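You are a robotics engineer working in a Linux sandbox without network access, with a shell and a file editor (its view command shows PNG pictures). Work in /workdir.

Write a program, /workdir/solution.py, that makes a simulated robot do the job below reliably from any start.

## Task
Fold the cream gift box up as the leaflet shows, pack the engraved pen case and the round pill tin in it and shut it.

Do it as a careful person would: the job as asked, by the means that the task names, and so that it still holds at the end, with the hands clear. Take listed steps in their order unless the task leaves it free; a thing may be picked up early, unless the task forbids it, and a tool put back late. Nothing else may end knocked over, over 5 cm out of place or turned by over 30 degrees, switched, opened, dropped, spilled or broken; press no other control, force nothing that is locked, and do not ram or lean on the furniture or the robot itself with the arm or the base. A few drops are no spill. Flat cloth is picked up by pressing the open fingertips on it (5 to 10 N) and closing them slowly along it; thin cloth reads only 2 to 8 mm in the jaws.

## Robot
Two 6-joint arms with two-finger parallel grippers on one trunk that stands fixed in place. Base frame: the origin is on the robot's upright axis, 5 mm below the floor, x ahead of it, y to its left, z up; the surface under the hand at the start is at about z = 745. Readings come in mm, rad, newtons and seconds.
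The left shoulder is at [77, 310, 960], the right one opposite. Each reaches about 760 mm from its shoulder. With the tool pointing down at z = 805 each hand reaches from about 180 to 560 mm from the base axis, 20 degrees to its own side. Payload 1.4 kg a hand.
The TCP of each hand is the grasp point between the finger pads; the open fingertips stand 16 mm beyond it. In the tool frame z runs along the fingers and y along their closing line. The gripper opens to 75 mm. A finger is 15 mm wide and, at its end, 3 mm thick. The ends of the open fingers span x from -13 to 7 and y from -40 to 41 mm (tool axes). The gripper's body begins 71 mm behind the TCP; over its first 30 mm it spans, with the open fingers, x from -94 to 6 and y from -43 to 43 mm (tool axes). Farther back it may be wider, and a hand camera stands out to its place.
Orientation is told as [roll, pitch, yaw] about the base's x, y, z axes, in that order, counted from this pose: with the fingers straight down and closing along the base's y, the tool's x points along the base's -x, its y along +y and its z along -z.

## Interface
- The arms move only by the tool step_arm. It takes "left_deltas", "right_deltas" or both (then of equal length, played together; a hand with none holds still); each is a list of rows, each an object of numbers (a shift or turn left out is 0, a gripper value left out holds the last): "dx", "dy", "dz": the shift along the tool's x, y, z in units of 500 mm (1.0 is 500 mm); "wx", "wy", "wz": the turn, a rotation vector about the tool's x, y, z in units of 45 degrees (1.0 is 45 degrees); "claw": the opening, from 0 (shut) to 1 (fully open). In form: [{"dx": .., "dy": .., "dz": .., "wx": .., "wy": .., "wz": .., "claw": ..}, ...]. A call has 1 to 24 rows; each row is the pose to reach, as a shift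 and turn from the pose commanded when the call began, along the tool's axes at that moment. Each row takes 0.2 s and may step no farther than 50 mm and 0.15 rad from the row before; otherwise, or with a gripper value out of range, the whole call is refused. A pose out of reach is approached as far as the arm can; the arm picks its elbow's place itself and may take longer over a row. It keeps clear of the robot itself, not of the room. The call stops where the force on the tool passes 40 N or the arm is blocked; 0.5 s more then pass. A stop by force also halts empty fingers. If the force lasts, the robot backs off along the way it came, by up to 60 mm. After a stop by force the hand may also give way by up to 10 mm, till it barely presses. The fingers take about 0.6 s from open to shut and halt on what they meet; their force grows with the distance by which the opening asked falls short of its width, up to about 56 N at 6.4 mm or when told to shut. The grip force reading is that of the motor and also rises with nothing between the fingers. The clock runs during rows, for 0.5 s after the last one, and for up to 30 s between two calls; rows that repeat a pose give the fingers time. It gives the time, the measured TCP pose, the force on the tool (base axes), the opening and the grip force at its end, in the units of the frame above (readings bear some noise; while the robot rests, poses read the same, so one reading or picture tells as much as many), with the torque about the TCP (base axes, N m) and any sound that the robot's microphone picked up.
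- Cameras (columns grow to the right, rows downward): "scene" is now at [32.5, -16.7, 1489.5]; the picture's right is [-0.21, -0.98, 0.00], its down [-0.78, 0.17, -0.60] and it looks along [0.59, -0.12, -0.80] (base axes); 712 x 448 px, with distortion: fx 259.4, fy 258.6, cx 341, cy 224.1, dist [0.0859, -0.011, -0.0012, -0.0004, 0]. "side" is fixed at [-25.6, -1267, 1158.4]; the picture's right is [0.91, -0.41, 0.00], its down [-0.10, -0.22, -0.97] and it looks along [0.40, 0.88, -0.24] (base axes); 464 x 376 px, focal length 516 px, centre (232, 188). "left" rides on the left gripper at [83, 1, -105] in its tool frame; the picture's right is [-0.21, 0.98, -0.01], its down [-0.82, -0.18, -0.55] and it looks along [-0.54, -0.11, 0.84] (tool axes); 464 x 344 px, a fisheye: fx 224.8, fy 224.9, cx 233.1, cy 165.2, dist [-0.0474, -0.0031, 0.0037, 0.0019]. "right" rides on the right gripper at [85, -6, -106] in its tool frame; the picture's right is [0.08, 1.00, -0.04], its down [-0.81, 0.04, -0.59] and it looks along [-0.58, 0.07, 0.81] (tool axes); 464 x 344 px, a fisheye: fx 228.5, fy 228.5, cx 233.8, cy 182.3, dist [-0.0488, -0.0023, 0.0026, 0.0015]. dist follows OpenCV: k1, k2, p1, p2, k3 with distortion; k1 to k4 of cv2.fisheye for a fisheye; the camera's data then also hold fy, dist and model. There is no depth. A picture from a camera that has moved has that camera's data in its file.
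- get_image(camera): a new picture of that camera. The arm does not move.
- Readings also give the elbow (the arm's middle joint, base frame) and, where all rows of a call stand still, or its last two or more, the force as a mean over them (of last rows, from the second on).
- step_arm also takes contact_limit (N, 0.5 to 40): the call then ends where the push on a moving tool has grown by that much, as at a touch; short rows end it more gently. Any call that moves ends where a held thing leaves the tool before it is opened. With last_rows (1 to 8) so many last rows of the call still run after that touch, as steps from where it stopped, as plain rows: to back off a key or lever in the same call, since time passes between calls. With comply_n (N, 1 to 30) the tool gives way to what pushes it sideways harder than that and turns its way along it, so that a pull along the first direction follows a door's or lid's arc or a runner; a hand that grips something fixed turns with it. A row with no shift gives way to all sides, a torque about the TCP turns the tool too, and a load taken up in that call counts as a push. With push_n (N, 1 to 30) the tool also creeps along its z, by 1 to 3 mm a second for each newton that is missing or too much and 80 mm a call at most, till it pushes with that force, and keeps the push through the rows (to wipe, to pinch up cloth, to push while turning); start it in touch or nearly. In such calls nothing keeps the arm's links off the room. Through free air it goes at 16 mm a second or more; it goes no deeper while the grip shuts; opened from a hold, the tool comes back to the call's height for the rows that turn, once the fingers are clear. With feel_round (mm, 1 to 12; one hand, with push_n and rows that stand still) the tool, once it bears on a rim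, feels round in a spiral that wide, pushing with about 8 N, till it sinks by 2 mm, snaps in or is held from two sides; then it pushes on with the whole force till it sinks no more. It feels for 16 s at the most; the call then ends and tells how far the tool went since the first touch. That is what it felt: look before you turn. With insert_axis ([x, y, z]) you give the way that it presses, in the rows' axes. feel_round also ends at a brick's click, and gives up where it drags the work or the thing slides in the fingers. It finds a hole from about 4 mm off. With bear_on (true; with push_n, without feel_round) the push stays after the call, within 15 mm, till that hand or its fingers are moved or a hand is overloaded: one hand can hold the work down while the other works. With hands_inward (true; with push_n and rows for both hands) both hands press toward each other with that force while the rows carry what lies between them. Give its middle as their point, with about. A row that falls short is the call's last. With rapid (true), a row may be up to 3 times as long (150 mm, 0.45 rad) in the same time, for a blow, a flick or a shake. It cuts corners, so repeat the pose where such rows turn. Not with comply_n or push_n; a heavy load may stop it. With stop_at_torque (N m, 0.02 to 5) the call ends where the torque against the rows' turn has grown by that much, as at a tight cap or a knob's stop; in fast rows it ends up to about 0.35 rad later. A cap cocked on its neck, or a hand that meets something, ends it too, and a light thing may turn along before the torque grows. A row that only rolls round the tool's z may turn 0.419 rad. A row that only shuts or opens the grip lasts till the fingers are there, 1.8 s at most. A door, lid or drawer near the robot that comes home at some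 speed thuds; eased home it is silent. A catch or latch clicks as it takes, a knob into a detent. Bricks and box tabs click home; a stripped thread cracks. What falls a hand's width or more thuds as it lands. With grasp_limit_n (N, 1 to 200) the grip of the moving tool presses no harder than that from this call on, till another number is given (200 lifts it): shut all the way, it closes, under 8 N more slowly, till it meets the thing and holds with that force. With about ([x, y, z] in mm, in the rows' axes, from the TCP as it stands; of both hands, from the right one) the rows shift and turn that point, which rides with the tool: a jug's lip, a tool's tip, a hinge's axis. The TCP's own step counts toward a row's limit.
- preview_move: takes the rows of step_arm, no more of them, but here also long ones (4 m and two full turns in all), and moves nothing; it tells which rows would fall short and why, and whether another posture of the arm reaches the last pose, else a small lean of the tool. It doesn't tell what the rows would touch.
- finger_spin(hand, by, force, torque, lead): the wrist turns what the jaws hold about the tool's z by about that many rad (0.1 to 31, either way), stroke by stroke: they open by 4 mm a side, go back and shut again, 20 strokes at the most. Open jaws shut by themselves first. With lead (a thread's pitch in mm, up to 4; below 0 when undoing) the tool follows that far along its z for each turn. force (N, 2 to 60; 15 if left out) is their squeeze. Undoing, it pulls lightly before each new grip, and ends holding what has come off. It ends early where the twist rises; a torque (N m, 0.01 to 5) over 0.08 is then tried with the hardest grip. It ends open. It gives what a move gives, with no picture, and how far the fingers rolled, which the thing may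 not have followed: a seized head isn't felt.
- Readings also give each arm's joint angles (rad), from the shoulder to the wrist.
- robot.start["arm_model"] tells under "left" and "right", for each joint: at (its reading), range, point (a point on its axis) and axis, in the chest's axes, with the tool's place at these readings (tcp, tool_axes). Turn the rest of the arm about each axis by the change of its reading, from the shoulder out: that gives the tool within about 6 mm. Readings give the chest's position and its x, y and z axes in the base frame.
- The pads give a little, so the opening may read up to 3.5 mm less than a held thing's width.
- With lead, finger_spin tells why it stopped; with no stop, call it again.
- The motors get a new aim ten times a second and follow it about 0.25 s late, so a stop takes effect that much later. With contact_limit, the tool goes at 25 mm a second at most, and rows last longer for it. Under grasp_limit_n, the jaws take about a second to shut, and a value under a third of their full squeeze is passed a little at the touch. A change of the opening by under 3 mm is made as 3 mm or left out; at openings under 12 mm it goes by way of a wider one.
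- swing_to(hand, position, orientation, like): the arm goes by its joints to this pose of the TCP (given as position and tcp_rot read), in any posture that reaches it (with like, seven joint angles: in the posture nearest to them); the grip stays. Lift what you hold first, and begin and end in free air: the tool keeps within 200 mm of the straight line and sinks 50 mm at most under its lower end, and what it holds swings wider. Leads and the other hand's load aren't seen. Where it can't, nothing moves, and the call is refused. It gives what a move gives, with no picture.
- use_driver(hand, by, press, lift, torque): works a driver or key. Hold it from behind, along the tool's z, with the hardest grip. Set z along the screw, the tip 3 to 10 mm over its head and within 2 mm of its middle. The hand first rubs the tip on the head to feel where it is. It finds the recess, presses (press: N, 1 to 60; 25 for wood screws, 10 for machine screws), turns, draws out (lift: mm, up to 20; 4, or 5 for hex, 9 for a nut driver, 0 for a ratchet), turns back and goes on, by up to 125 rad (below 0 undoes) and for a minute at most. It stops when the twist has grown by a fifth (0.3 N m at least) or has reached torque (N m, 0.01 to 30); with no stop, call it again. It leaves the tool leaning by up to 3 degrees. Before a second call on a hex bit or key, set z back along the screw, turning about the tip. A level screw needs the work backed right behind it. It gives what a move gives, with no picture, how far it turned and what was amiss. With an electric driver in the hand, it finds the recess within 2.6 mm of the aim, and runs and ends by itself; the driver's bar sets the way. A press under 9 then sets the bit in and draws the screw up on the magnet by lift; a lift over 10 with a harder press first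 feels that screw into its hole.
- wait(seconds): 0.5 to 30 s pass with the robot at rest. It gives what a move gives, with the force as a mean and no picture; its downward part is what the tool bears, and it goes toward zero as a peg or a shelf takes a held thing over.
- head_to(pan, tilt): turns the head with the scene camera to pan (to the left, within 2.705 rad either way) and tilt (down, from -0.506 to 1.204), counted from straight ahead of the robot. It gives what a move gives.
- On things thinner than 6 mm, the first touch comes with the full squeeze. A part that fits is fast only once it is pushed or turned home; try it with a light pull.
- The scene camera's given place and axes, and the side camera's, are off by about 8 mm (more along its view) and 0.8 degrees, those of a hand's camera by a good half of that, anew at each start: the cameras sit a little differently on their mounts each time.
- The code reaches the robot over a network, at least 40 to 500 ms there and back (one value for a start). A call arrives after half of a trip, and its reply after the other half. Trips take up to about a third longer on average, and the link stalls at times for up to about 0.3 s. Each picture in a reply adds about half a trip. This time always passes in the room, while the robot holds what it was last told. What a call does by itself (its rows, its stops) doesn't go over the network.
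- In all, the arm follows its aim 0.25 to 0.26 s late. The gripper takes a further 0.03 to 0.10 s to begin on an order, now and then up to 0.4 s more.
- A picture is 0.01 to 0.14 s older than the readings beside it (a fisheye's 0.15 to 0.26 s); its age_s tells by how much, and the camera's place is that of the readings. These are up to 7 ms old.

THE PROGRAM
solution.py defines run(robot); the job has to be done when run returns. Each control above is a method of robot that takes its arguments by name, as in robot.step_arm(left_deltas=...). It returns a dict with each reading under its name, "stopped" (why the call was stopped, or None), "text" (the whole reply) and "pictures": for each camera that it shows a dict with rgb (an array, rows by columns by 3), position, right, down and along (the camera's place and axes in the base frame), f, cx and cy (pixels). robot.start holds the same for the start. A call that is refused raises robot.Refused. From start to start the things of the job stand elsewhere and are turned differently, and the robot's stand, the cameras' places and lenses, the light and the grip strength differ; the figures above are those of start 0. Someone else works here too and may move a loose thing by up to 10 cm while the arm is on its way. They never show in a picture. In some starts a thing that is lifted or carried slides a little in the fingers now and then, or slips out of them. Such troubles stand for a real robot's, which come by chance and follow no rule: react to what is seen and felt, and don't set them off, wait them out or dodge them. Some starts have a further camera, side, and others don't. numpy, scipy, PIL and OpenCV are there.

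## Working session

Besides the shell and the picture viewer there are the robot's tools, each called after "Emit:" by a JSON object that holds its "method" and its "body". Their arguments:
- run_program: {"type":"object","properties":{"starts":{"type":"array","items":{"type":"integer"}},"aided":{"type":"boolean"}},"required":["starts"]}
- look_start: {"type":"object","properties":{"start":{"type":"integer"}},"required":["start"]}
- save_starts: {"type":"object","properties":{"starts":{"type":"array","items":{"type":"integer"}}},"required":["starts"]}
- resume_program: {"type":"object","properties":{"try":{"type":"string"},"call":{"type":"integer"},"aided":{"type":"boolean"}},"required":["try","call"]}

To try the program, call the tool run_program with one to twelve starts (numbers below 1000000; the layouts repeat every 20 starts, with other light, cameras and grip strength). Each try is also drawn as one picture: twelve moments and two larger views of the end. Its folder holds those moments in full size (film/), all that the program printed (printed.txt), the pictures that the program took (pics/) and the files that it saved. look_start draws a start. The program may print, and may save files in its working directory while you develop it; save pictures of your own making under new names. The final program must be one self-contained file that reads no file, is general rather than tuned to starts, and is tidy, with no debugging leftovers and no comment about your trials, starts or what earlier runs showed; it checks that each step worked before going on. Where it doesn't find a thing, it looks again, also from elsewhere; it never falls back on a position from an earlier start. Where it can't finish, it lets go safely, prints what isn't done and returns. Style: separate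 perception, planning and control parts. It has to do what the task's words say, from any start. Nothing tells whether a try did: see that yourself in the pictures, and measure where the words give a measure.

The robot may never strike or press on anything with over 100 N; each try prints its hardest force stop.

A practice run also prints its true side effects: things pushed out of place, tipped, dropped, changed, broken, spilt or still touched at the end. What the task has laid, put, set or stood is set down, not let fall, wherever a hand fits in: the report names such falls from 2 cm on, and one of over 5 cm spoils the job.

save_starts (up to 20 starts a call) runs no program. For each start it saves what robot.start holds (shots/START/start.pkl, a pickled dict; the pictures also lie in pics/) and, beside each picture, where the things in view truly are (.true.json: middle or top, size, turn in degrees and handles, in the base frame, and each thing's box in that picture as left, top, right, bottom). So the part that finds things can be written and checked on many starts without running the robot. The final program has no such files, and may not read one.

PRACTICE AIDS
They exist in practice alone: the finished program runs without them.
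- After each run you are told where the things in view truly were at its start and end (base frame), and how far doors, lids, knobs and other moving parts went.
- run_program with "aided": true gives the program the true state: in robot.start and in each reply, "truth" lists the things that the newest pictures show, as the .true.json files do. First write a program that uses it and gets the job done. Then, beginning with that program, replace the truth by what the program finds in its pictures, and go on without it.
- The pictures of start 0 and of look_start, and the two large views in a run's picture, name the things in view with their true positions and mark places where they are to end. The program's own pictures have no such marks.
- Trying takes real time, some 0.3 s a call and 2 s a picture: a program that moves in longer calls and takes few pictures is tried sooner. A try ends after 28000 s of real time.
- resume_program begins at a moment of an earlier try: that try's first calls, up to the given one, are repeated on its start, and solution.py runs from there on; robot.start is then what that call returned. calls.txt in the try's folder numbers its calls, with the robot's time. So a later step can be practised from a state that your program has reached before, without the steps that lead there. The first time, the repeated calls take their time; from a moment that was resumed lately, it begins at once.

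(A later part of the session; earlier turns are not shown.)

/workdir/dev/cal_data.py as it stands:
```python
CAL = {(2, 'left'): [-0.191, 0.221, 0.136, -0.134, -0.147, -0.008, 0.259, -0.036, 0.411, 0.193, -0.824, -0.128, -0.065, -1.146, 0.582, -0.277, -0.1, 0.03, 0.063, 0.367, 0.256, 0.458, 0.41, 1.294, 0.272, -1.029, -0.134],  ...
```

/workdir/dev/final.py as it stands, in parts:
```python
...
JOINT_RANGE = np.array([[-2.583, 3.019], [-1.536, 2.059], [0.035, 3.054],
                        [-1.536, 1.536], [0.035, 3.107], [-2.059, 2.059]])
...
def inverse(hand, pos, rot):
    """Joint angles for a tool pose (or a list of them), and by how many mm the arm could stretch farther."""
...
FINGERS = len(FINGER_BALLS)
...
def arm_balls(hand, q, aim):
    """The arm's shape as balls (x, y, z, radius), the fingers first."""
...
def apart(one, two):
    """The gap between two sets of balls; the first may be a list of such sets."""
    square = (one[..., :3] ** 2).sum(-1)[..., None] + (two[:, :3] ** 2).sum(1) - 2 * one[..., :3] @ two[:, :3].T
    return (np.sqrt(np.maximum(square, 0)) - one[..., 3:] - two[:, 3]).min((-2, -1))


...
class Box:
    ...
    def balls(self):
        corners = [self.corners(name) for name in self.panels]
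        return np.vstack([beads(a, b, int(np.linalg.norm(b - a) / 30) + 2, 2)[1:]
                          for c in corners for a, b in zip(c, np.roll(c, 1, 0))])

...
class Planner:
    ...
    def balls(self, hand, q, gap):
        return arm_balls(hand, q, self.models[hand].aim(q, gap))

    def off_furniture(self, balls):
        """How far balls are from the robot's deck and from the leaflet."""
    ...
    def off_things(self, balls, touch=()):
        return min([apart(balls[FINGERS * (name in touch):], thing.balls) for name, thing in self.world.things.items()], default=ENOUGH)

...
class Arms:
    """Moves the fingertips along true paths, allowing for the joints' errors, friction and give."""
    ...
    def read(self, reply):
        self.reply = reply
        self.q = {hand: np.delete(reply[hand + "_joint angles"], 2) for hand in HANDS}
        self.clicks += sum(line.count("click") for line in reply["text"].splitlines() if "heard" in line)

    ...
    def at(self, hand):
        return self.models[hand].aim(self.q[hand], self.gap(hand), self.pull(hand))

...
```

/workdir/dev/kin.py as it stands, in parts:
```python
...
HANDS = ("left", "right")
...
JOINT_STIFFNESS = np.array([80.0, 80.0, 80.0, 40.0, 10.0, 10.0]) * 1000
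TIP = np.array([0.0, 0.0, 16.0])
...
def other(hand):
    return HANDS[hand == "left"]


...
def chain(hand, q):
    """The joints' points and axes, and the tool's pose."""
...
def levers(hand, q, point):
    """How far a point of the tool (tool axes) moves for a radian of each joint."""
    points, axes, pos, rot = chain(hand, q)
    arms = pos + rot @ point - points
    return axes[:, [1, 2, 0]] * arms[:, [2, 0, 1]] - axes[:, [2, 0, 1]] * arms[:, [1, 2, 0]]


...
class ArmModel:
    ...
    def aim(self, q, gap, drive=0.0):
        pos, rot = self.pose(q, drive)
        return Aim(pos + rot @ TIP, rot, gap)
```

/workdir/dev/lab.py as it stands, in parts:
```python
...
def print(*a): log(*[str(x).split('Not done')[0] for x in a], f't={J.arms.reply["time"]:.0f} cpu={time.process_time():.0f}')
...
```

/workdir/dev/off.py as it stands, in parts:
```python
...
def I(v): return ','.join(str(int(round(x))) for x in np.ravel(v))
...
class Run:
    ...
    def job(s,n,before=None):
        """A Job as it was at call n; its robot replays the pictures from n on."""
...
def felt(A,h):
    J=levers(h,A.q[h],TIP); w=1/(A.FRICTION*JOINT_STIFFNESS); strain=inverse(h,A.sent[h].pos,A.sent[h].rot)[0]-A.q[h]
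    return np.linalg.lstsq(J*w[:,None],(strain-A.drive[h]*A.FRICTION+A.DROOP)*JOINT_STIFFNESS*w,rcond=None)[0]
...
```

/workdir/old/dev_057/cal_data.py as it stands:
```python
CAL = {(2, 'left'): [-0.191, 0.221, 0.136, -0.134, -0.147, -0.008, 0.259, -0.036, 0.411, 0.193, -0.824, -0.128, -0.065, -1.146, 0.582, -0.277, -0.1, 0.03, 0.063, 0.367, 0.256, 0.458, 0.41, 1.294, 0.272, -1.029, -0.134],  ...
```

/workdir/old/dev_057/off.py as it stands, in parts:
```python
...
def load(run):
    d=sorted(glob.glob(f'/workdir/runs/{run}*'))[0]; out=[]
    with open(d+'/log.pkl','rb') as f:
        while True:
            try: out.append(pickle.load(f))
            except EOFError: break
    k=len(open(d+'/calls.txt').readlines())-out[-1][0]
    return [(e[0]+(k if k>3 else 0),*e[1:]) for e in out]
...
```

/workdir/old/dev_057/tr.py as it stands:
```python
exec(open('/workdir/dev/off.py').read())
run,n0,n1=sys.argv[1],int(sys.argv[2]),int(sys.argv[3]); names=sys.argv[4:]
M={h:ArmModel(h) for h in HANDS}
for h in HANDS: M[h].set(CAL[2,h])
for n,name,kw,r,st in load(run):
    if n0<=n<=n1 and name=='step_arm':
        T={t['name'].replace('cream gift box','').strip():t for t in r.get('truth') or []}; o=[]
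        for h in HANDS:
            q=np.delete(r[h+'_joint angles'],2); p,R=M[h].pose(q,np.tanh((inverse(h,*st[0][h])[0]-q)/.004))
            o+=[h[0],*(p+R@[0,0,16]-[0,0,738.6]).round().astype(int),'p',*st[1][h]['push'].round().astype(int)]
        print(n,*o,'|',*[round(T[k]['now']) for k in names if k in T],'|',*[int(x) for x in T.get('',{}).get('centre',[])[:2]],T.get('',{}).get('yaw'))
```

```bash
cd /workdir/dev && cat tr.py | head -40; cat res; python tr.py 063:2 408 444 left,right front top inner fe+ fe- s+ s- 2>&1 | cut -c1-200
```

```text
"""tr.py run:start from to hands names: per call, true angles and tip (box frame) / error / push / gap."""
exec(open('/workdir/dev/off.py').read())
R=Run(sys.argv[1]); a,b=int(sys.argv[2]),int(sys.argv[3]); names=sys.argv[5:]; box=R.job(a).world.box
for n in range(a,b+1):
    if n not in R.L or R.L[n][1]!='step_arm': continue
    A=R.job(n).arms; T={nick(k):t for k,t in R.T[n].items()}; o=[n,I([T[k]['now'] for k in names if k in T and 'now' in T[k]])]
    if 'box' in names: o+=['b'+I((R.own(T['']['centre'])-box.origin)@box.rot)+'/%d'%T['']['tilt']]
    for k in ('pen case','pill tin'):
        if k[-4:].strip() in names and k in T: o+=[I((R.own(T[k]['centre'])-box.origin)@box.rot)+'/%d,%d'%(T[k]['yaw'],T[k]['tilt'])]
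    for h in HANDS:
        if h[0] in sys.argv[4]: o+=['|',I((A.at(h).tip-box.origin)@box.rot),'e'+I((A.at(h).tip-A.aim[h].tip)@box.rot),'f'+I(felt(A,h)@box.rot),'g%.0f'%A.gap(h)]
    print(*o,R.L[n][3]['stopped'] or '')
#!/bin/bash
# res run:start:n … : builds solution.py for resume_program at these calls (TWEAK=file adds a file)
cd /workdir/dev; bash mk; python - "$@" <<'P'
exec(open('/workdir/dev/off.py').read()); o=[]
for a in sys.argv[1:]:
    r,n=a.rsplit(':',1); R=Run(r); n=int(n); assert n in R.S, sorted(R.S)
    o.append(([*R.last[n]['chest position'],R.last[n]['time']/20],zlib.compress(pickle.dumps(R.S[n])),list(R.T[n].values()),n))
open('/tmp/resume.py','w').write(f'\nRESUMES={o!r}\n')
P
bash mk lab.py /tmp/resume.py $TWEAK
408 54,52,14,90,90,80,77 | -2,116,69 e-2,-7,-1 f0,-1,0 g38 | 0,-31,-2 e0,-1,-5 f-1,0,-13 g0 
409 62,60,16,90,90,80,77 | -2,107,71 e-2,1,-1 f1,-1,-2 g51 | 0,-31,-2 e0,-1,-5 f-1,0,-13 g0 
410 70,65,18,90,90,80,77 | -2,98,67 e-2,1,-1 f0,-1,-1 g60 | 0,-31,-2 e0,-1,-5 f-1,-1,-13 g0 
411 78,66,20,95,100,80,78 | -2,89,61 e-2,-1,2 f1,-1,-3 g66 | 0,-31,-2 e0,-1,-5 f-1,-1,-13 g0 
412 86,67,22,106,112,83,82 | -3,81,54 e-3,-3,3 f2,0,-5 g66 | 0,-31,-2 e0,-1,-5 f-1,-2,-13 g0 
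413 91,73,23,111,118,88,89 | -2,77,46 e-2,-5,5 f3,0,-7 g66 | 0,-31,-2 e0,-1,-5 f-1,-2,-13 g0 
414 91,73,24,112,119,89,90 | -2,77,43 e-2,-7,8 f4,1,-11 g66 | -1,-30,-2 e-1,0,-5 f-1,-2,-13 g0 
415 91,73,25,112,119,90,91 | -2,78,42 e-2,-7,8 f5,1,-13 g66 | -1,-30,-2 e-1,0,-5 f-1,-3,-13 g0 
416 91,74,26,112,119,90,92 | -2,79,41 e-2,-7,8 f5,2,-14 g66 | -1,-30,-2 e-1,0,-5 f-1,-3,-13 g0 
417 91,74,27,112,118,90,92 | -2,79,41 e-2,-7,9 f5,3,-17 g67 | -1,-30,-3 e-1,0,-6 f-1,-4,-13 g0 
418 91,74,27,112,118,91,92 | -2,80,40 e-2,-7,8 f5,4,-18 g67 | 0,-31,-3 e0,-1,-6 f-1,-4,-13 g0 
419 91,74,28,111,117,91,92 | -2,80,40 e-2,-7,9 f5,6,-18 g67 | -1,-30,-3 e-1,0,-6 f-1,-5,-13 g0 
420 91,73,30,111,116,91,92 | -2,81,39 e-2,-6,8 f4,7,-19 g67 | 0,-31,-3 e0,-1,-6 f-2,-5,-14 g0 
421 90,72,32,110,115,91,92 | -2,82,38 e-2,-7,9 f5,8,-20 g67 | 0,-31,-3 e0,-1,-6 f-2,-6,-14 g0 
422 90,72,33,110,114,91,92 | -2,83,37 e-2,-5,8 f4,10,-21 g67 | 0,-31,-3 e0,-1,-6 f-2,-7,-14 g0 
423 90,71,35,109,112,91,92 | -2,83,37 e-2,-5,8 f4,10,-20 g67 | -1,-31,-3 e-1,-1,-6 f-2,-7,-13 g0 
424 90,70,38,108,111,91,92 | -2,84,36 e-2,-5,7 f4,10,-20 g67 | -1,-31,-3 e-1,-1,-6 f-2,-7,-13 g0 
425 91,51,67,104,108,90,92 | -3,68,36 e-3,-1,7 f5,-2,-27 g32 | -1,-31,-3 e-1,-1,-6 f-2,-7,-14 g0 
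426 91,40,88,100,103,90,92 | -2,72,35 e-2,1,9 f6,-3,-29 g26 | 0,-31,-3 e0,-1,-6 f-2,-7,-13 g0 
427 90,70,106,90,90,88,88 | -13,82,3 e-13,10,-20 f-4,2,3 g22 | 0,-24,3 e0,6,0 f-1,-7,-16 g0 stopped in row 1 (left hand): the held thing left the tool; the commanded pose is now the measured one
428 90,70,106,90,90,88,88 | -15,83,2 e-15,9,-18 f-2,1,-3 g19 | 4,-28,2 e2,-2,-1 f-2,-3,4 g0 
429 90,70,106,90,90,88,88 | -16,82,1 e-16,6,-17 f-2,1,-3 g14 | 4,-28,2 e2,-2,-1 f-2,-3,4 g0 
430 90,73,107,90,90,88,88 | -15,84,2 e-15,5,-16 f-2,1,-4 g10 | 2,-26,2 e1,0,-1 f-2,-3,5 g0 stopped in row 1 (left hand): the held thing left the tool; the commanded pose is now the measured one
431 90,72,108,90,90,88,88 | -11,87,10 e-11,8,-8 f3,-2,-1 g8 | 4,-24,4 e1,3,1 f-2,-3,3 g0 
432 90,72,108,90,90,88,88 | -11,87,10 e-11,8,-8 f3,-2,-1 g8 | 4,-24,4 e1,3,1 f-2,-3,3 g0 
433 90,72,108,90,90,88,88 | -11,87,10 e-11,8,-8 f3,-2,-1 g9 | 4,-24,4 e1,3,1 f-2,-3,3 g0 
434 90,72,108,90,90,88,88 | -12,87,10 e-12,8,-8 f3,-2,-2 g9 | 4,-24,4 e1,3,1 f-2,-3,3 g0 
435 90,72,106,90,90,88,88 | 0,90,87 e0,1,-1 f0,0,0 g30 | 4,-24,4 e1,3,1 f-2,-3,3 g0 
436 90,72,106,90,90,88,88 | 30,315,371 e1,-1,1 f0,0,-1 g30 | 4,-24,4 e1,3,1 f-2,-3,3 g0 
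438 90,73,106,90,90,88,88 | 28,315,375 e0,-1,5 f1,0,-2 g30 | -5,-39,59 e1,0,-2 f0,-1,1 g0 
439 90,73,106,90,90,88,88 | 28,315,375 e0,-1,5 f1,0,-2 g30 | 70,-403,305 e64,90,-61 f0,0,1 g0 
440 90,73,106,90,90,88,88 | 28,315,375 e0,-1,5 f1,0,-2 g30 | 5,-492,368 e-1,0,2 f-1,0,0 g0 
443 90,73,106,90,90,88,88 | 28,315,375 e0,-1,5 f1,0,-2 g30 | 125,-242,76 e8,-28,45 f-1,0,1 g46 
444 90,73,106,90,90,88,88 | 28,315,375 e0,-1,5 f1,0,-2 g30 | 117,-214,31 e0,0,-1 f0,0,1 g46 
```

```bash
cd /workdir/dev && bash out 8 all | grep -i "curl\|==" | cut -c1-220 | head -24; python - <<'E'
exec(open('/workdir/dev/off.py').read())
R=Run('062:2')
print([n for n in R.L if 'click' in str(R.L[n][3].get('text',''))])
E
```

```text
== 060_start5
curl_inner l21/18 STOP#403(1 (left): the held thing ) -> front=90 top=75^86~79 inner=104~100 s+=88 s-=88 #413
== 060_start17
curl_inner r14/16 MOVED? 9 -> #375
curl_inner r13/16 MOVED? 9 STOP#407(1 (right): the held thing) -> front=52^91~49 top=46^77~95 inner=63^117~9 s+=82^92~77 at 395,-111,164 #417
curl_inner r14/16 MOVED? 11 -> #423
curl_inner r14/16 MOVED? 10 -> #429
curl_inner r14/16 MOVED? 10 -> #435
curl_inner r24/16 MOVED? 9 STOP#459(1 (right): the force on t) -> front=52^90~45 top=28^47~77 inner=64^107~18 s+=82^91~77 #469
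curl_inner r24/16 MOVED? 8 STOP#487(1 (right): the held thing) -> front=37^61~18 top=33^53~81 inner=37^66~92 s+=82~78 #497
== 061_start5
== 062_start2
curl_inner l24/23 (heard: click, click #417) STOP#417(1 (left): the held thing ) -> front=90 top=80^97 inner=98~111 s+=89 s-=89 #425
== 063_start2
curl_inner l23/22 STOP#427(1 (left): the held thing ) STOP#430(1 (left): the held thing ) -> front=90 top=73~83 inner=106~98 s+=88 s-=88 #442
== 063_start5
curl_inner l14/15 STOP#424(1 (left): the held thing ) STOP#426(1 (left): the held thing ) -> front=90 top=70~80 inner=109~98 s+=88 s-=88 #438
== 063_start7
curl_inner l14/11 STOP#436(1 (left): the held thing ) STOP#437(6 (left): the held thing ) -> front=52^92~48 top=48^89~97 inner=64^111~13 be+=86~89 s-=82~76 at 393,161,-4 #449
curl_inner l13/11 -> front=52^89~39 top=20^48~82 inner=67^112~17 s-=82^92~76 #488
curl_inner l13/11 -> front=21^66 top=22^60~71 inner=73^124~18 s-=81~76 #519
== 063_start17
curl_inner r14/15 -> front=52^91~48 top=41^79~97 inner=68^117~10 s+=80^92~72 fe-=87^112~94 #447
curl_inner r24/16 STOP#469(1 (right): the force on t) STOP#470(8 (right): the force on t) STOP#471(8 (right): the force on t) STOP#472(7 (right): the force on t) STOP#473(8 (right): the force on t) STOP#478(out of reach)
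[417]
```

```bash
cd /workdir/dev && python tr.py 062:2 408 419 l front top inner fe+ fe- s+ s- 2>&1 | cut -c1-90; python tr.py 063:7 428 443 l front top inner fe+ fe- s+ s- 2>&1 | cut -c1-90;  python tr.py 063:5 419 429 l front top inner fe+ fe- s+ s- 2>&1 | cut -c1-90; python - <<'E'
exec(open('/workdir/dev/off.py').read())
R=Run('063:2')
print(sorted(R.S))
print(R.T[401].keys())
k=[k for k in R.T[401] if 'inner' in k][0]; print(R.T[401][k])
E
```

```text
408 91,70,41,106,108,91,92 | -6,80,37 e-2,-6,8 f4,6,-16 g66 
409 90,68,45,105,106,91,92 | -7,81,35 e-3,-5,6 f4,7,-15 g67 
410 90,67,53,94,104,87,92 | -6,83,34 e-3,-3,5 f2,7,-11 g67 
411 89,97,61,90,90,90,90 | -7,96,19 e-4,10,-10 f-4,7,5 g67 
412 89,97,58,90,90,90,90 | -10,72,14 e-7,5,-15 f-4,2,3 g26 
413 90,97,60,90,90,90,90 | -11,73,13 e-7,4,-13 f-3,1,-1 g24 
414 89,96,62,90,90,90,90 | -10,73,13 e-7,3,-10 f-1,1,-5 g23 
415 90,82,82,90,90,89,89 | -10,75,13 e-6,3,-7 f0,0,-8 g19 
416 90,74,96,90,90,88,88 | -10,76,13 e-7,2,-6 f0,0,-9 g15 
417 90,81,100,90,90,89,89 | -10,80,10 e-7,3,-8 f-1,0,-7 g10 stopped in row 1 (left hand): 
418 90,81,100,90,90,89,89 | -8,79,12 e-5,3,-6 f0,0,3 g8 
419 90,80,98,90,90,89,89 | -3,88,88 e1,2,0 f-1,0,2 g30 
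428 91,64,32,111,108,86,86 | -1,74,51 e-1,-5,11 f3,4,-18 g68 
429 91,61,38,110,107,87,86 | -1,75,49 e-1,-4,9 f3,5,-18 g68 
430 91,56,48,109,106,88,87 | -1,76,47 e-1,-3,9 f3,6,-18 g68 
431 88,76,78,89,89,89,89 | -3,94,24 e-3,14,-12 f-1,6,-4 g67 
432 88,84,68,90,90,89,89 | -8,70,13 e-8,2,-18 f-1,1,-1 g33 
433 89,87,72,90,90,89,89 | -9,72,9 e-9,3,-18 f-1,1,0 g28 
434 89,89,74,90,90,89,89 | -10,73,7 e-10,2,-16 f-1,0,-1 g25 
435 89,79,89,90,90,88,88 | -10,76,7 e-10,3,-14 f0,0,-4 g19 
436 89,70,103,90,90,88,88 | -13,81,2 e-13,4,-17 f1,0,-4 g15 stopped in row 1 (left hand): 
437 90,71,110,90,90,88,88 | -12,84,2 e-12,5,-16 f0,0,-4 g9 stopped in row 6 (left hand): t
438 90,69,111,90,90,88,88 | -11,84,7 e-11,5,-11 f2,-1,5 g8 
439 90,69,111,90,90,88,88 | -11,84,7 e-11,5,-11 f2,-1,5 g8 
440 90,69,111,90,90,88,88 | -10,84,10 e-10,4,-8 f2,-1,3 g9 
441 90,69,111,90,90,88,88 | -10,84,10 e-10,5,-8 f2,-1,3 g9 
442 52,48,64,87,88,82,82 | 0,90,88 e0,1,0 f0,0,0 g30 
443 52,48,64,87,88,82,82 | 8,264,364 e0,-1,1 f-1,0,0 g30 
419 87,58,63,92,103,86,92 | 1,88,35 e1,-3,4 f0,11,-15 g67 
420 88,56,95,89,89,86,86 | 0,100,23 e0,9,-8 f-1,10,-7 g66 
421 88,71,84,89,89,88,88 | -9,80,4 e-9,6,-26 f-2,2,1 g32 
422 88,71,88,89,89,88,88 | -8,81,1 e-8,5,-25 f-2,2,1 g28 
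423 89,73,90,90,90,88,88 | -7,82,2 e-7,4,-21 f-1,1,-2 g24 
424 89,74,92,90,90,88,88 | -8,83,2 e-8,4,-18 f-1,1,-6 g21 stopped in row 1 (left hand): th
425 89,72,100,90,90,88,88 | -8,86,1 e-8,3,-17 f-1,1,-6 g16 
426 90,70,109,90,90,88,88 | -8,87,2 e-8,3,-16 f-1,2,-6 g10 stopped in row 1 (left hand): t
427 90,70,110,90,90,88,88 | -9,92,7 e-9,7,-11 f1,-1,6 g8 
428 90,70,110,90,90,88,88 | -9,92,7 e-9,7,-11 f1,-1,6 g8 
429 90,70,110,90,90,88,88 | -9,92,7 e-9,7,-11 f1,-1,5 g9 
[109, 128, 157, 176, 205, 224, 237, 257, 269, 289, 301, 321, 340, 358, 381, 401, 442, 463, 484, 503, 522, 541, 562, 580, 607, 638, 668, 700, 730]
dict_keys(['', 'pen case', 'inside', 'pill tin', 'top', 'front', 'inner', 'front ear+', 'front ear-', 'side+', 'side-', 'back', 'back ear+', 'back ear-', 'flap', 'lid', 'wing-', 'wing+', 'leaflet'])
{'name': 'cream gift box inner wall', 'centre': [379.0, 204.0, 798.0], 'handles': [[379.0, 201.0, 813.0]], 'moves': 'turns', 'axis': [1.0, 0.03, 0.0], 'pivot': [379.0, 208.0, 776.0], 'now': 11.9, 'shut_open': [90.0, 0.0], 'n': 401}
```

```bash
cd /workdir/dev && python tr.py 063:2 613 634 lr w+ lid back box 2>&1 | cut -c1-120; python tr.py 063:2 190 201 lr s+ s- 2>&1 | cut -c1-100; python tr.py 063:2 143 153 lr s+ s- 2>&1 | cut -c1-100
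```

```text
613 21,0,25 b0,-9,35/25 | -32,-167,-4 e-2,4,-7 f-2,4,-16 g0 | 112,-185,53 e0,1,3 f0,0,0 g50 
614 21,0,25 b0,-9,35/25 | -31,-168,-3 e-1,3,-6 f2,3,-16 g0 | 102,-185,8 e-1,1,-7 f-10,-2,1 g50 
615 23,0,25 b0,-9,35/25 | -31,-168,-4 e-1,3,-7 f2,3,-17 g0 | 101,-184,10 e3,2,-14 f-11,-3,2 g50 
616 27,0,25 b0,-9,35/25 | -31,-168,-3 e-1,3,-6 f2,3,-17 g0 | 100,-184,11 e1,2,-13 f-13,-4,4 g50 
617 30,0,25 b0,-9,35/25 | -31,-167,-4 e-1,3,-7 f3,3,-17 g0 | 99,-184,14 e0,1,-11 f-12,-2,4 g50 
618 35,0,25 b0,-9,35/25 | -31,-167,-4 e-1,3,-7 f3,2,-17 g0 | 97,-184,16 e0,2,-9 f-13,-3,6 g50 
619 38,0,25 b0,-9,35/25 | -31,-167,-4 e-1,3,-7 f3,2,-17 g0 | 96,-184,17 e0,1,-11 f-13,-3,6 g50 
620 44,0,25 b0,-9,35/25 | -31,-167,-4 e-1,3,-7 f4,3,-17 g0 | 94,-184,21 e0,2,-9 f-12,-1,5 g50 
621 50,0,25 b0,-9,35/25 | -31,-167,-4 e-1,3,-7 f4,3,-17 g0 | 90,-183,24 e1,2,-9 f-13,-2,6 g50 
622 62,0,25 b0,-9,35/25 | -31,-167,-3 e-1,3,-7 f4,3,-17 g0 | 84,-184,29 e-1,2,-7 f-12,-2,6 g50 
623 74,0,25 b0,-9,35/25 | -31,-167,-3 e-1,3,-7 f4,3,-17 g0 | 76,-183,31 e-1,2,-8 f-14,-2,6 g50 
624 77,0,25 b0,-9,35/25 | -30,-167,-3 e0,4,-7 f4,2,-17 g0 | 74,-182,28 e6,4,-11 f-17,-5,5 g51 
625 81,0,25 b0,-9,35/25 | -30,-167,-4 e0,4,-7 f5,2,-18 g0 | 72,-181,25 e7,4,-14 f-19,-6,5 g51 
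626 81,0,25 b0,-9,35/25 | -30,-167,-3 e0,3,-6 f5,2,-17 g0 | 70,-180,20 e9,5,-18 f-21,-8,6 g51 
627 79,0,25 b0,-9,35/25 | -30,-168,-3 e0,3,-6 f5,2,-18 g0 | 69,-181,15 e12,5,-22 f-22,-8,5 g51 
628 78,0,25 b0,-9,35/25 | -30,-168,-3 e0,3,-6 f4,2,-18 g0 | 68,-183,6 e15,3,-28 f-23,-10,7 g51 
629 78,0,25 b0,-9,35/25 | -31,-168,-3 e-1,2,-7 f1,3,-17 g0 | 69,-183,4 e23,2,-21 f-18,-9,3 g51 
630 45,0,25 b0,-10,35/25 | -33,-168,-4 e-3,3,-7 f-2,3,-16 g0 | 83,-192,78 e-1,-6,-5 f0,1,1 g50 
631 45,0,25 b0,-10,35/25 | -32,-168,-4 e-2,2,-7 f-2,4,-16 g0 | 49,-451,331 e30,42,-35 f0,0,0 g50 
632 45,0,25 b0,-10,35/25 | -32,-168,-4 e-2,2,-7 f-2,4,-16 g0 | 18,-494,368 e0,-1,2 f1,0,-1 g50 
634 45,-1,25 b1,-2,0/0 | -40,-160,94 e-1,-2,-1 f0,0,0 g0 | 18,-496,368 e-1,-3,2 f0,0,-1 g50 
190 79,74 | -4,38,-3 e-4,3,-6 f-5,2,-17 g0 | -82,-59,43 e-1,-9,0 f10,5,-5 g51 
191 79,87 | -4,38,-2 e-4,3,-5 f-5,2,-18 g0 | -72,-60,44 e-2,-10,0 f11,6,-8 g51 
192 79,95 | -3,38,-2 e-3,3,-5 f-4,2,-18 g0 | -67,-59,39 e-7,-9,-2 f11,6,-9 g51 
193 79,100 | -4,38,-3 e-4,3,-6 f-5,2,-17 g0 | -65,-60,33 e-9,-10,-6 f11,6,-10 g51 
194 79,108 | -4,38,-3 e-4,3,-6 f-5,2,-18 g0 | -62,-61,29 e-11,-11,-7 f11,5,-10 g51 
195 79,132 | -3,38,-2 e-3,3,-5 f-4,2,-18 g0 | -52,-61,25 e-4,-11,-7 f9,4,-11 g50 
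196 79,135 | -3,37,-2 e-3,2,-5 f-4,2,-17 g0 | -51,-61,24 e-6,-11,-5 f9,5,-12 g50 
197 79,77 | -2,38,-2 e-2,3,-5 f-1,2,-18 g0 | -93,-49,87 e-1,1,0 f0,0,0 g50 
198 79,77 | -2,38,-2 e-2,3,-5 f-1,2,-18 g0 | -4,-411,300 e75,98,-66 f-1,0,1 g50 
199 79,77 | -2,38,-2 e-2,3,-5 f-1,2,-18 g0 | -81,-511,368 e-2,-1,2 f-1,1,0 g50 
201 79,77 | -3,45,61 e0,0,0 f0,1,1 g0 | -81,-511,369 e-2,-1,3 f0,0,-1 g50 
143 63,0 | 91,-25,41 e-6,-5,-4 f-11,3,5 g50 | -33,-35,-3 e-3,0,-6 f5,-1,-21 g0 
144 73,0 | 85,-25,43 e2,-5,-8 f-13,5,5 g51 | -33,-35,-3 e-3,0,-6 f5,-1,-21 g0 
145 93,0 | 74,-25,43 e0,-5,-8 f-13,5,3 g50 | -32,-35,-3 e-2,0,-6 f5,-1,-21 g0 
146 134,0 | 55,-24,35 e-7,-4,-13 f-10,6,2 g50 | -33,-35,-3 e-3,0,-6 f4,-1,-21 g0 
147 136,0 | 55,-23,33 e8,-3,-4 f-7,4,-3 g50 | -33,-35,-3 e-3,0,-7 f1,-1,-20 g0 
148 137,0 | 54,-23,32 e7,-3,-4 f-8,4,-3 g50 | -33,-35,-3 e-3,0,-7 f1,-1,-20 g0 
149 80,0 | 93,-18,91 e0,2,-3 f0,0,0 g50 | -33,-34,-3 e-3,1,-6 f-1,-2,-19 g0 
150 80,0 | 101,236,328 e19,-49,-42 f0,0,1 g50 | -33,-34,-4 e-3,1,-7 f-1,-2,-19 g0 
151 80,0 | 79,285,371 e-3,0,1 f1,0,0 g50 | -33,-34,-4 e-3,1,-7 f-1,-2,-19 g0 
153 80,0 | 79,285,371 e-3,0,1 f1,0,0 g50 | -36,-40,63 e1,2,1 f0,0,0 g0 
```

```bash
cd /workdir/dev; sed -n 1,200p off.py | cut -c1-170 | grep -n "def \|class " ; bash out 4 all | sed -n '/063_start2/,/063_start5/p' | tail -12 | cut -c1-200; python - <<'E'
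exec(open('/workdir/dev/off.py').read())
R=Run('063:2')
for n in (613,614,618,623,626,628):
    J=R.job(n); A=J.arms; b=A.balls('right'); P=J.planner
    g=[P.off_furniture(b[i:i+1]) for i in range(len(b))]; i=int(np.argmin(g))
    print(n,np.round(A.q['right'],2),'furn',round(min(g)),i-FINGERS,I(b[i]),'other',round(float(apart(b,A.balls('left')))),'things',round(P.off_things(b)),I(A.at('right').tip), np.round(A.q['right']-inverse('right',A.sent['right'].pos,A.sent['right'].rot)[0],3))
print(JOINT_RANGE.T, J.world.table.leaflet, J.world.box.origin, J.world.box.yaw, J.world.table.outline)
E
```

```text
6:def nick(k): return k.replace('ront ear', 'e').replace('ack ear', 'e').replace('side', 's').replace('wing', 'w')
7:def I(v): return ','.join(str(int(round(x))) for x in np.ravel(v))
8:def items(f):
13:class Run:
14:    def __init__(s,name):
23:    def state(s,n): return s.S[max([k for k in s.S if k<=n] or [min(s.S)])]
24:    def job(s,n,before=None):
27:        class Rb:
29:            def get_image(r,camera): return run.L[min(k for k,e in run.L.items() if k>=r.k and e[1]=='get_image' and e[2]['camera']==camera)][3]
30:            def head_to(r,**k): pass
31:            def wait(r,**k): return r.start
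37:    def own(s,c):
39:    def truebox(s,n):
42:def felt(A,h):
45:def overlay(pic,boxes,centre,S=3,w=340,h=200,things=()):
52:def sheet(ims,cols):
56:def why(P,ss,n=3):
63:def crop(v,c,mark=None,things=()):
lift:w- r14 -> w-=0^12 #503
lift:w- r14 -> w-=0^12 #522
lift:w- r15 -> w-=3^13 #541
lift:w- r11 -> w-=19^41 #562
lift:flap r25 -> flap=16^37 #580
raise_back r12/14 -> back=24^77 #607
fold:w+ r23/23 -> w+=45^81~36 #638
fold:w+ r25/25 -> w+=45^79~39 #668
fold:w+ r16/25 -> w+=46^81~37 #700
fold:w+ r14/25 -> back=27 w+=48^84~39 #730
Stopped because the wing+ doesn't stay up t=1980 cpu=46
== 063_start5
613 [0.2 1.2 0.8 1.4 1.3 1.8] furn 64 17 591,-164,938,38 other 102 things 102 493,-88,792 [-0. -0.  0. -0.  0. -0.]
614 [0.2 1.2 1.  1.2 1.3 1.8] furn 61 17 581,-165,893,38 other 99 things 76 483,-89,747 [-0.  -0.  -0.  -0.1 -0.   0. ]
618 [0.3 1.1 1.  1.2 1.3 1.8] furn 69 17 576,-164,902,38 other 95 things 80 478,-88,755 [-0.   0.  -0.  -0.1  0.   0. ]
623 [0.3 1.  1.2 1.1 1.2 1.8] furn 92 17 555,-164,916,38 other 77 things 85 457,-87,770 [-0.   0.  -0.  -0.1  0.   0. ]
626 [0.3 1.  1.3 1.  1.3 1.8] furn 104 17 541,-160,910,38 other 68 things 83 450,-85,759 [-0.  -0.  -0.  -0.2 -0.   0. ]
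628 [0.3 1.  1.4 0.9 1.3 1.8] furn 107 17 535,-158,901,38 other 66 things 76 449,-87,745 [-0.  -0.  -0.1 -0.2 -0.   0. ]
[[-2.6 -1.5  0.  -1.5  0.  -2.1]
 [ 3.   2.1  3.1  1.5  3.1  2.1]] (array([680.8, -87.5, 887.6]), array([[ 0.1,  0.3, -1. ],
       [-1. ,  0. , -0.1],
       [ 0. ,  1. ,  0.3]]), array([228.5, 175. ,   0. ])) [377.2  94.3 739.2] 0.018798031395365577 [[ 898.  622.]
 [ 586.  610.]
 [ 212.  586.]
 [ 198.  570.]
 [ 198.  444.]
 [ 246. -542.]
 [ 254. -626.]
 [ 260. -640.]
 [ 270. -648.]
 [ 604. -642.]
 [ 898. -628.]]
```

```bash
cd /workdir/dev && grep -n "JOINT_STIFFNESS =" kin.py; sed -n 42,44p off.py; python - <<'E'
exec(open('/workdir/dev/off.py').read())
np.set_printoptions(precision=3,suppress=True)
R=Run('063:2')
for n in (613,614,618,622,623,624,625,626,627,628):
    J=R.job(n); A=J.arms; r=A.reply
    print(n,I(r['right_ft_force']),I(np.array(r['right_torque'])*100),I(1000*(inverse('right',A.sent['right'].pos,A.sent['right'].rot)[0]-A.q['right'])),'push',I(A.aim['right'].push),'axis',I(100*A.at('right').rot[:,2]),I(100*A.at('right').rot[:,0]),'| L',I(r['left_ft_force']))
print(J.world.box.size)
E
ls /workdir/runs/063_start2/film 2>/dev/null | head -3; ls /workdir
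```

```text
25:JOINT_STIFFNESS = np.array([80.0, 80.0, 80.0, 40.0, 10.0, 10.0]) * 1000
def felt(A,h):
    J=levers(h,A.q[h],TIP); w=1/(A.FRICTION*JOINT_STIFFNESS); strain=inverse(h,A.sent[h].pos,A.sent[h].rot)[0]-A.q[h]
    return np.linalg.lstsq(J*w[:,None],(strain-A.drive[h]*A.FRICTION+A.DROOP)*JOINT_STIFFNESS*w,rcond=None)[0]
613 4,0,1 -7,-1,5 3,23,-15,8,-15,11 push 0,0,0 axis -30,25,-92 5,97,24 | L -3,4,26
614 12,0,1 -3,-4,-4 25,16,18,65,1,-18 push -8,0,-2 axis -30,26,-92 6,97,25 | L -8,5,26
618 9,-1,-1 -7,-3,-4 28,-1,14,98,-36,-24 push -10,0,1 axis -29,26,-92 5,97,25 | L -8,5,26
622 9,-2,-1 -15,-6,-3 31,-12,25,91,-60,-24 push -12,0,3 axis -30,26,-92 4,97,26 | L -8,3,25
623 8,-2,0 -13,-12,-8 32,-6,26,103,-48,-25 push -12,0,2 axis -29,26,-92 4,96,26 | L -8,4,25
624 10,-2,1 -3,-13,-8 31,14,32,141,-20,-20 push -12,0,-2 axis -26,26,-93 3,96,26 | L -9,4,24
625 10,-1,1 -3,-26,-9 32,18,40,155,-11,-22 push -13,0,-3 axis -26,26,-93 2,96,26 | L -9,5,23
626 9,-1,3 2,-20,-2 31,28,40,181,4,-28 push -14,0,-6 axis -25,26,-93 2,96,26 | L -8,3,24
627 9,0,3 10,-19,-7 31,26,60,182,16,-23 push -14,0,-8 axis -24,25,-94 2,97,26 | L -6,3,24
628 10,1,2 12,-16,-3 24,29,52,201,21,-29 push -12,0,-10 axis -22,24,-95 2,97,24 | L -8,4,25
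[196.912 163.673  46.83 ]
00_0s.png
01_209s.png
02_404s.png
dev
old
pics
runs
shots
solution.py
start0
```

```bash
cd /workdir/dev && python - <<'E'
exec(open('/workdir/dev/off.py').read())
R=Run('063:2')
print(R.L[626][3]['text'][:400])
def cmdballs(A,h):
    q=inverse(h,A.sent[h].pos,A.sent[h].rot)[0]; return arm_balls(h,q,A.sent[h])
for n in (613,614,618,622,624,626,628, 143,144,145,190,192,194):
    A=R.job(n).arms; r=A.reply; h='left' if n<150 else 'right'
    d=inverse(h,A.sent[h].pos,A.sent[h].rot)[0]-A.q[h]
    print(n,'cmd apart %.0f'%apart(cmdballs(A,'left'),cmdballs(A,'right')),'vs actual %.0f'%apart(cmdballs(A,h),A.balls(other(h))),I(r[h+'_ft_force']),I(-felt(A,h)),'tau',I(d*JOINT_STIFFNESS/100),'from ft',I(-levers(h,A.q[h],TIP)@np.array(r[h+'_ft_force'])/100),'qcmd',I(100*(d+A.q[h])))
E
sed -n 14,60p kin.py
```

```text
time: 1691.0
left_position: [347.8, -78.3, 755.7]
left_tcp_rot: [-0.354, -0.009, 1.042]
left_ft_force: [-7.9, 3.1, 24.0]
left_torque: [-0.01, 0.15, -0.15]
left_finger_gap: 0.0
left_grip_force: 42.9
left_joint angles: [0.878, 0.742, 0.0, 1.824, 0.244, 1.698, 1.895]
left_elbow: [187.2, 147.1, 1155.0]
right_position: [451.9, -91.3, 773.3]
right_tcp_rot: [-0.232, 0.251, -1.585]
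right_ft_force: [8.9, -
613 cmd apart 112 vs actual 100 4,0,1 0,0,0 tau 2,18,-12,3,-1,1 from ft 7,11,13,9,1,-2 qcmd 25,119,80,140,125,181
614 cmd apart 89 vs actual 71 12,0,1 10,2,-1 tau 20,13,14,26,0,-2 from ft 27,28,38,27,-2,-5 qcmd 28,119,100,128,126,178
618 cmd apart 73 vs actual 62 9,-1,-1 13,3,-6 tau 22,0,11,39,-4,-2 from ft 24,11,24,20,-5,-4 qcmd 29,113,105,129,122,177
622 cmd apart 54 vs actual 50 9,-2,-1 12,2,-6 tau 25,-9,20,36,-6,-2 from ft 28,10,24,19,-7,-4 qcmd 30,104,116,126,120,177
624 cmd apart 46 vs actual 30 10,-2,1 17,5,-5 tau 25,12,26,56,-2,-2 from ft 28,21,33,21,-5,-4 qcmd 31,99,132,120,124,179
626 cmd apart 33 vs actual 18 9,-1,3 21,8,-6 tau 24,22,32,72,0,-3 from ft 24,28,34,18,-2,-4 qcmd 31,99,138,118,127,179
628 cmd apart 24 vs actual 20 10,1,2 23,11,-7 tau 19,23,42,80,2,-3 from ft 18,29,41,24,-1,-4 qcmd 32,99,145,112,132,180
143 cmd apart 56 vs actual 41 12,4,-4 11,-1,-5 tau 25,-6,14,30,-5,-2 from ft 39,5,28,23,-7,-6 qcmd 16,104,127,118,88,188
144 cmd apart 51 vs actual 34 13,4,-3 14,-2,-5 tau 26,-11,24,38,-4,-2 from ft 41,8,32,24,-7,-6 qcmd 17,98,138,113,89,190
145 cmd apart 55 vs actual 35 7,4,0 13,-2,-3 tau 26,1,28,38,-1,-1 from ft 30,11,20,12,-4,-3 qcmd 18,96,144,110,92,191
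190 cmd apart 73 vs actual 39 -6,-4,-1 -8,-7,5 tau -16,4,-28,-25,4,-2 from ft -12,-17,-32,-19,5,-3 qcmd 89,48,201,9,137,-87
192 cmd apart 72 vs actual 38 -7,-3,3 -9,-8,9 tau -17,18,-20,-24,6,-3 from ft -14,0,-20,-15,7,-3 qcmd 85,55,194,14,135,-90
194 cmd apart 71 vs actual 40 -7,-2,4 -10,-7,10 tau -18,25,-18,-24,7,-3 from ft -18,6,-14,-12,8,-3 qcmd 84,60,192,14,135,-91

# ======================================================================================
# Models: the arms
# ======================================================================================

HANDS = ("left", "right")
EX, EY, EZ = np.eye(3)
TOOL_DOWN = np.diag([-1.0, 1.0, -1.0])
TOOL_AT_ZERO = np.array([[0, 0, 1], [0, 1, 0], [-1, 0, 0]], float)
JOINT_RANGE = np.array([[-2.583, 3.019], [-1.536, 2.059], [0.035, 3.054],
                        [-1.536, 1.536], [0.035, 3.107], [-2.059, 2.059]])
JOINT_STIFFNESS = np.array([80.0, 80.0, 80.0, 40.0, 10.0, 10.0]) * 1000
TIP = np.array([0.0, 0.0, 16.0])
OPENING = 75.0


def other(hand):
    return HANDS[hand == "left"]


def unit(v):
    v = np.asarray(v, float)
    return v / max(np.linalg.norm(v), 1e-12)


def turn(axis, angle):
    (x, y, z), s, c = axis.tolist(), float(np.sin(angle)), float(np.cos(angle))
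    k = 1 - c
    return np.array([[k * x * x + c, k * x * y - s * z, k * x * z + s * y],
                     [k * x * y + s * z, k * y * y + c, k * y * z - s * x],
                     [k * x * z - s * y, k * y * z + s * x, k * z * z + c]])


def tilt(axis, degrees):
    return turn(axis, np.radians(degrees))


def pointing(z, y):
    """The tool's axes with the fingers along z and closing along y."""
    z = unit(z)
    y = unit(y - z * np.dot(y, z))
    return np.column_stack([np.cross(y, z), y, z])


def rotvec(rot):
    return Rot.from_matrix(rot).as_rotvec()
```

```bash
cd /workdir/dev && grep -n "def levers" -A8 kin.py; python - <<'E'
exec(open('/workdir/dev/off.py').read())
D=[];T=[];Q=[];ID=[]
for rn in ('063:2','063:5','063:7'):
    R=Run(rn)
    for n in sorted(R.L):
        if R.L[n][1]!='step_arm' or n<110 or R.L[n][3]['stopped'] or n%2: continue
        try: A=R.job(n).arms
        except Exception as e: continue
        r=A.reply
        for h in HANDS:
            d=inverse(h,A.sent[h].pos,A.sent[h].rot)[0]-A.q[h]
            axes=np.array(chain(h,A.q[h])[1])
            t=-(levers(h,A.q[h],np.zeros(3))@np.array(r[h+'_ft_force'])/1000+axes@np.array(r[h+'_torque']))
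            D.append(d);T.append(t);Q.append(A.q[h]);ID.append((rn,n,h))
D=np.array(D);T=np.array(T);Q=np.array(Q); pickle.dump((D,T,Q,ID),open('/tmp/dt.pkl','wb'))
for j in range(6):
    o=[]
    e=[-.4,-.2,-.12,-.08,-.05,-.025,-.008,.008,.025,.05,.08,.12,.2,.4]
    for a,b in zip(e,e[1:]):
        m=(D[:,j]>a)&(D[:,j]<=b)
        if m.sum()>2: o.append('%d:%.1f±%.1f'%(1000*D[m,j].mean(),T[m,j].mean(),T[m,j].std()))
    print(j,*o)
E
```

```text
94:def levers(hand, q, point):
95-    """How far a point of the tool (tool axes) moves for a radian of each joint."""
96-    points, axes, pos, rot = chain(hand, q)
97-    arms = pos + rot @ point - points
98-    return axes[:, [1, 2, 0]] * arms[:, [2, 0, 1]] - axes[:, [2, 0, 1]] * arms[:, [1, 2, 0]]
99-
100-
101-def inverse(hand, pos, rot):
102-    """Joint angles for a tool pose (or a list of them), and by how many mm the arm could stretch farther."""
0 -31:-2.2±0.6 -11:-0.6±0.6 0:-0.0±0.4 14:1.0±0.7 31:2.8±0.8
1 -32:-1.4±1.0 -12:-0.3±0.5 -1:-0.1±0.8 13:0.3±0.9 39:2.7±1.1 59:4.2±1.0 99:7.7±1.0 135:10.6±0.7
2 -30:-2.2±0.6 -13:-0.7±0.7 0:0.1±0.9 15:1.3±1.0 38:3.1±0.8 59:4.6±0.8 82:5.6±0.7
3 -97:-1.3±0.3 -62:-1.0±0.5 -36:-0.5±0.6 -14:-0.2±0.6 1:-0.0±0.7 12:-0.0±0.5 38:0.4±0.5 63:0.7±0.5 95:1.4±0.7 147:2.1±0.6
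4 -138:-1.5±0.1 -101:-1.1±0.2 -63:-0.8±0.2 -34:-0.4±0.2 -12:-0.0±0.2 0:0.0±0.2 12:0.1±0.2 37:0.4±0.2 63:0.6±0.1 102:1.0±0.2 143:1.4±0.2 216:2.5±0.0
5 -31:-0.3±0.1 -13:-0.1±0.1 -2:-0.0±0.1 12:0.1±0.1 31:0.4±0.1 59:0.6±0.1
```

```bash
cd /workdir/dev && grep -ln "STIFF\|stiff" attic/*.py 2>/dev/null | head -5; python - <<'E'
exec(open('/workdir/dev/off.py').read())
D,T,Q,ID=pickle.load(open('/tmp/dt.pkl','rb'))
# per-run/hand regression with gravity-like terms
for j in range(6):
    o=[]
    for rn in ('063:2','063:5','063:7'):
        for h in HANDS:
            m=np.array([i[0]==rn and i[2]==h for i in ID])
            G=np.array([[*(levers(h,q,np.array(p,float))[j,2]/1000 for p in ([0,0,0],[0,0,-180]))] for q in Q[m]])
            X=np.column_stack([D[m,j],np.tanh(D[m,j]/0.008),G,np.ones(m.sum())])
            c=np.linalg.lstsq(X,T[m,j],rcond=None)[0]; o.append('K%.0f f%.2f r%.2f|'%(c[0],c[1],(X@c-T[m,j]).std()))
    print(j,*o)
X=np.column_stack([D,np.ones(len(D))]); print(np.round(np.linalg.lstsq(X,T,rcond=None)[0].T,1))
E
```

```text
attic/box0.py
attic/box1.py
attic/ops0.py
0 K109 f-0.69 r0.33| K102 f-0.41 r0.38| K99 f-0.51 r0.36| K88 f-0.46 r0.39| K46 f0.07 r0.32| K89 f-0.33 r0.37|
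1 K87 f-1.06 r0.60| K84 f-0.91 r0.76| K85 f-0.95 r0.60| K89 f-1.14 r0.68| K87 f-0.94 r0.58| K83 f-0.91 r0.64|
2 K73 f0.14 r0.68| K69 f0.37 r0.65| K73 f0.04 r0.68| K71 f0.11 r0.67| K77 f-0.13 r0.69| K76 f-0.13 r0.82|
3 K17 f-0.28 r0.58| K16 f-0.15 r0.61| K22 f-0.26 r0.52| K12 f0.08 r0.64| K13 f-0.24 r0.58| K10 f0.13 r0.60|
4 K12 f-0.13 r0.14| K11 f-0.03 r0.14| K11 f-0.10 r0.16| K11 f-0.05 r0.17| K11 f-0.07 r0.16| K11 f-0.01 r0.13|
5 K11 f-0.03 r0.09| K13 f-0.02 r0.10| K11 f-0.02 r0.10| K11 f-0.03 r0.09| K9 f-0.01 r0.09| K7 f0.04 r0.09|
[[ 64.8  -3.8   8.    2.3  -1.9  -5.    0. ]
 [-18.3  50.9  50.7   5.8   1.4   3.8   0.2]
 [ -4.2  -4.1  80.4   4.4  -0.1  -0.2   0.2]
 [ -6.6 -16.5  33.3  12.8   0.4   1.    0. ]
 [ -5.    0.9  -1.3  -0.8   9.1  -4.6   0. ]
 [ -0.3   1.   -2.   -0.3   0.2  10.   -0. ]]
```

```bash
cd /workdir/dev && python - <<'E'
exec(open('/workdir/dev/off.py').read())
D,T,Q,ID=pickle.load(open('/tmp/dt.pkl','rb'))
fr=Arms.FRICTION
m=np.flatnonzero(np.abs(D[:,3])>0.03); print(len(m))
J=[levers(ID[i][2],Q[i],TIP)/1000 for i in m]
sig=np.array([.36,1.1,.72,.12,.1,.1])
for K4 in (5,8,10,12,15,20,30,40):
    K=np.array([80,80,80,K4,10,10.]); res=[];dF=[]
    for i,j in zip(m,J):
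        t=K*(D[i]+Arms.DROOP); F=np.linalg.lstsq(j/sig[:,None],t/sig,rcond=None)[0]; res.append((((j@F-t)/sig)**2).sum())
    print(K4,'%.2f %.2f'%(np.median(res),np.mean(res)))
E
grep -n "80" attic/box0.py | grep -i stiff | head -3; grep -rn "80.0, 80" ../old/*/kin.py | head
```

```text
336
5 4.37 5.82
8 2.83 4.60
10 2.21 4.10
12 1.94 3.87
15 1.96 4.00
20 2.96 5.52
30 7.78 13.41
40 15.50 27.78
```

```bash
cd /workdir && grep -rnE "80\.?0?, ?80\.?0?, ?80" --include=*.py dev old | grep -v final.py | cut -c1-170 | head; grep -n "JOINT_STIFFNESS" dev/{kin,see,cam,shape}.py | cut -c1-150; sed -n 66,93p dev/kin.py; sed -n 128,186p dev/kin.py
```

```text
dev/kin.py:25:JOINT_STIFFNESS = np.array([80.0, 80.0, 80.0, 40.0, 10.0, 10.0]) * 1000
old/dev_057/ctl.py:34:    STIFFNESS = np.array([80.0, 80.0, 80.0, 40.0, 10.0, 10.0]) * 1000
dev/kin.py:25:JOINT_STIFFNESS = np.array([80.0, 80.0, 80.0, 40.0, 10.0, 10.0]) * 1000
def from_rpy(rpy):
    return Rot.from_euler("xyz", rpy).as_matrix() @ TOOL_DOWN


def to_rpy(rot):
    return Rot.from_matrix(rot @ TOOL_DOWN).as_euler("xyz")


def chain(hand, q):
    """The joints' points and axes, and the tool's pose."""
    s = 1.0 if hand == "right" else -1.0
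    base = np.array([60.0, -300.0 * s, 960.0])
    pan = turn(EZ, s * q[0])
    shoulder = base + pan @ [20, 0, 0]
    elbow = shoulder + pan @ turn(EY, q[1]) @ [0, 0, 264]
    cuff = elbow + pan @ turn(EY, q[1] + q[2] - np.pi / 2) @ [245, 0, 60]
    pitched = pan @ turn(EY, q[1] + q[2] + q[3] - np.pi / 2)
    wrist = cuff + pitched @ [74, 0, 0]
    rot = pitched @ turn(EZ, -s * (q[4] - np.pi / 2)) @ turn(EX, s * q[5]) @ TOOL_AT_ZERO
    points = np.array([base, shoulder, elbow, cuff, wrist, wrist])
    axes = np.array([s * EZ, pan[:, 1], pan[:, 1], pan[:, 1], -s * pitched[:, 2], s * rot[:, 2]])
    return points, axes, wrist + rot @ [44, 0, 166.3], rot


def forward(hand, q):
    return chain(hand, q)[2:]


    def pos(self):
        return self.tip - self.rot @ TIP

    def but(self, **changes):
        return Aim(**{**vars(self), **changes})

    def moved(self, shift):
        return self.but(tip=self.tip + shift)

    def relaxed(self):
        return Aim(self.tip, self.rot, self.gap)

    def toward(self, end, share):
        return Aim(self.tip + (end.tip - self.tip) * share,
                   self.rot @ from_rotvec(rotvec(self.rot.T @ end.rot) * share),
                   self.gap + (end.gap - self.gap) * share,
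                   self.push + (end.push - self.push) * share)

    def angle_to(self, end):
        return np.linalg.norm(rotvec(self.rot.T @ end.rot))


class ArmModel:
    """Where the tool and its camera truly are, for given motor readings."""

    SPREAD = np.r_[[0.04] * 6, [6.0] * 3, [0.02] * 3, [0.012] * 3, [0.002] * 6, [2.5] * 3, [0.007] * 3]
    USUAL = np.r_[np.zeros(12), 0.005, 0.012, 0.01, 0.004, 0, 0, 0, 0.0007, 0.001, np.zeros(6)]
    MIDDLE = np.array([380.0, 0.0, 780.0])

    def __init__(self, hand):
        self.hand = hand
        self.set(np.zeros(len(self.SPREAD)))

    def set(self, scores):
        self.scores = np.array(scores, float)
        x = self.USUAL + self.scores * self.SPREAD
        self.offset, self.shift, self.tilt = x[:6], x[6:9], from_rotvec(x[9:12])
        self.sag, self.play = np.r_[0, x[12:15], 0, 0], x[15:21]
        self.camera_shift, self.camera_tilt = x[21:24], from_rotvec(x[24:27])

    def weight(self, q):
        return -levers(self.hand, q, [-40, 0, -110])[:, 2] / 400

    def pose(self, q, drive=0.0, weight=None):
        weight = self.weight(q) if weight is None else weight
        pos, rot = forward(self.hand, q + self.offset + self.sag * weight - self.play * drive)
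        return self.MIDDLE + self.shift + self.tilt @ (pos - self.MIDDLE), self.tilt @ rot

    def rough_joints(self, pos, rot):
        q, spare = inverse(self.hand, self.MIDDLE + (pos - self.MIDDLE - self.shift) @ self.tilt, self.tilt.T @ rot)
        return q - self.offset, spare

    def joints(self, aim):
        q, spare = self.rough_joints(aim.pos, aim.rot)
        return q - self.sag * self.weight(q), spare

    def aim(self, q, gap, drive=0.0):
        pos, rot = self.pose(q, drive)
        return Aim(pos + rot @ TIP, rot, gap)
```

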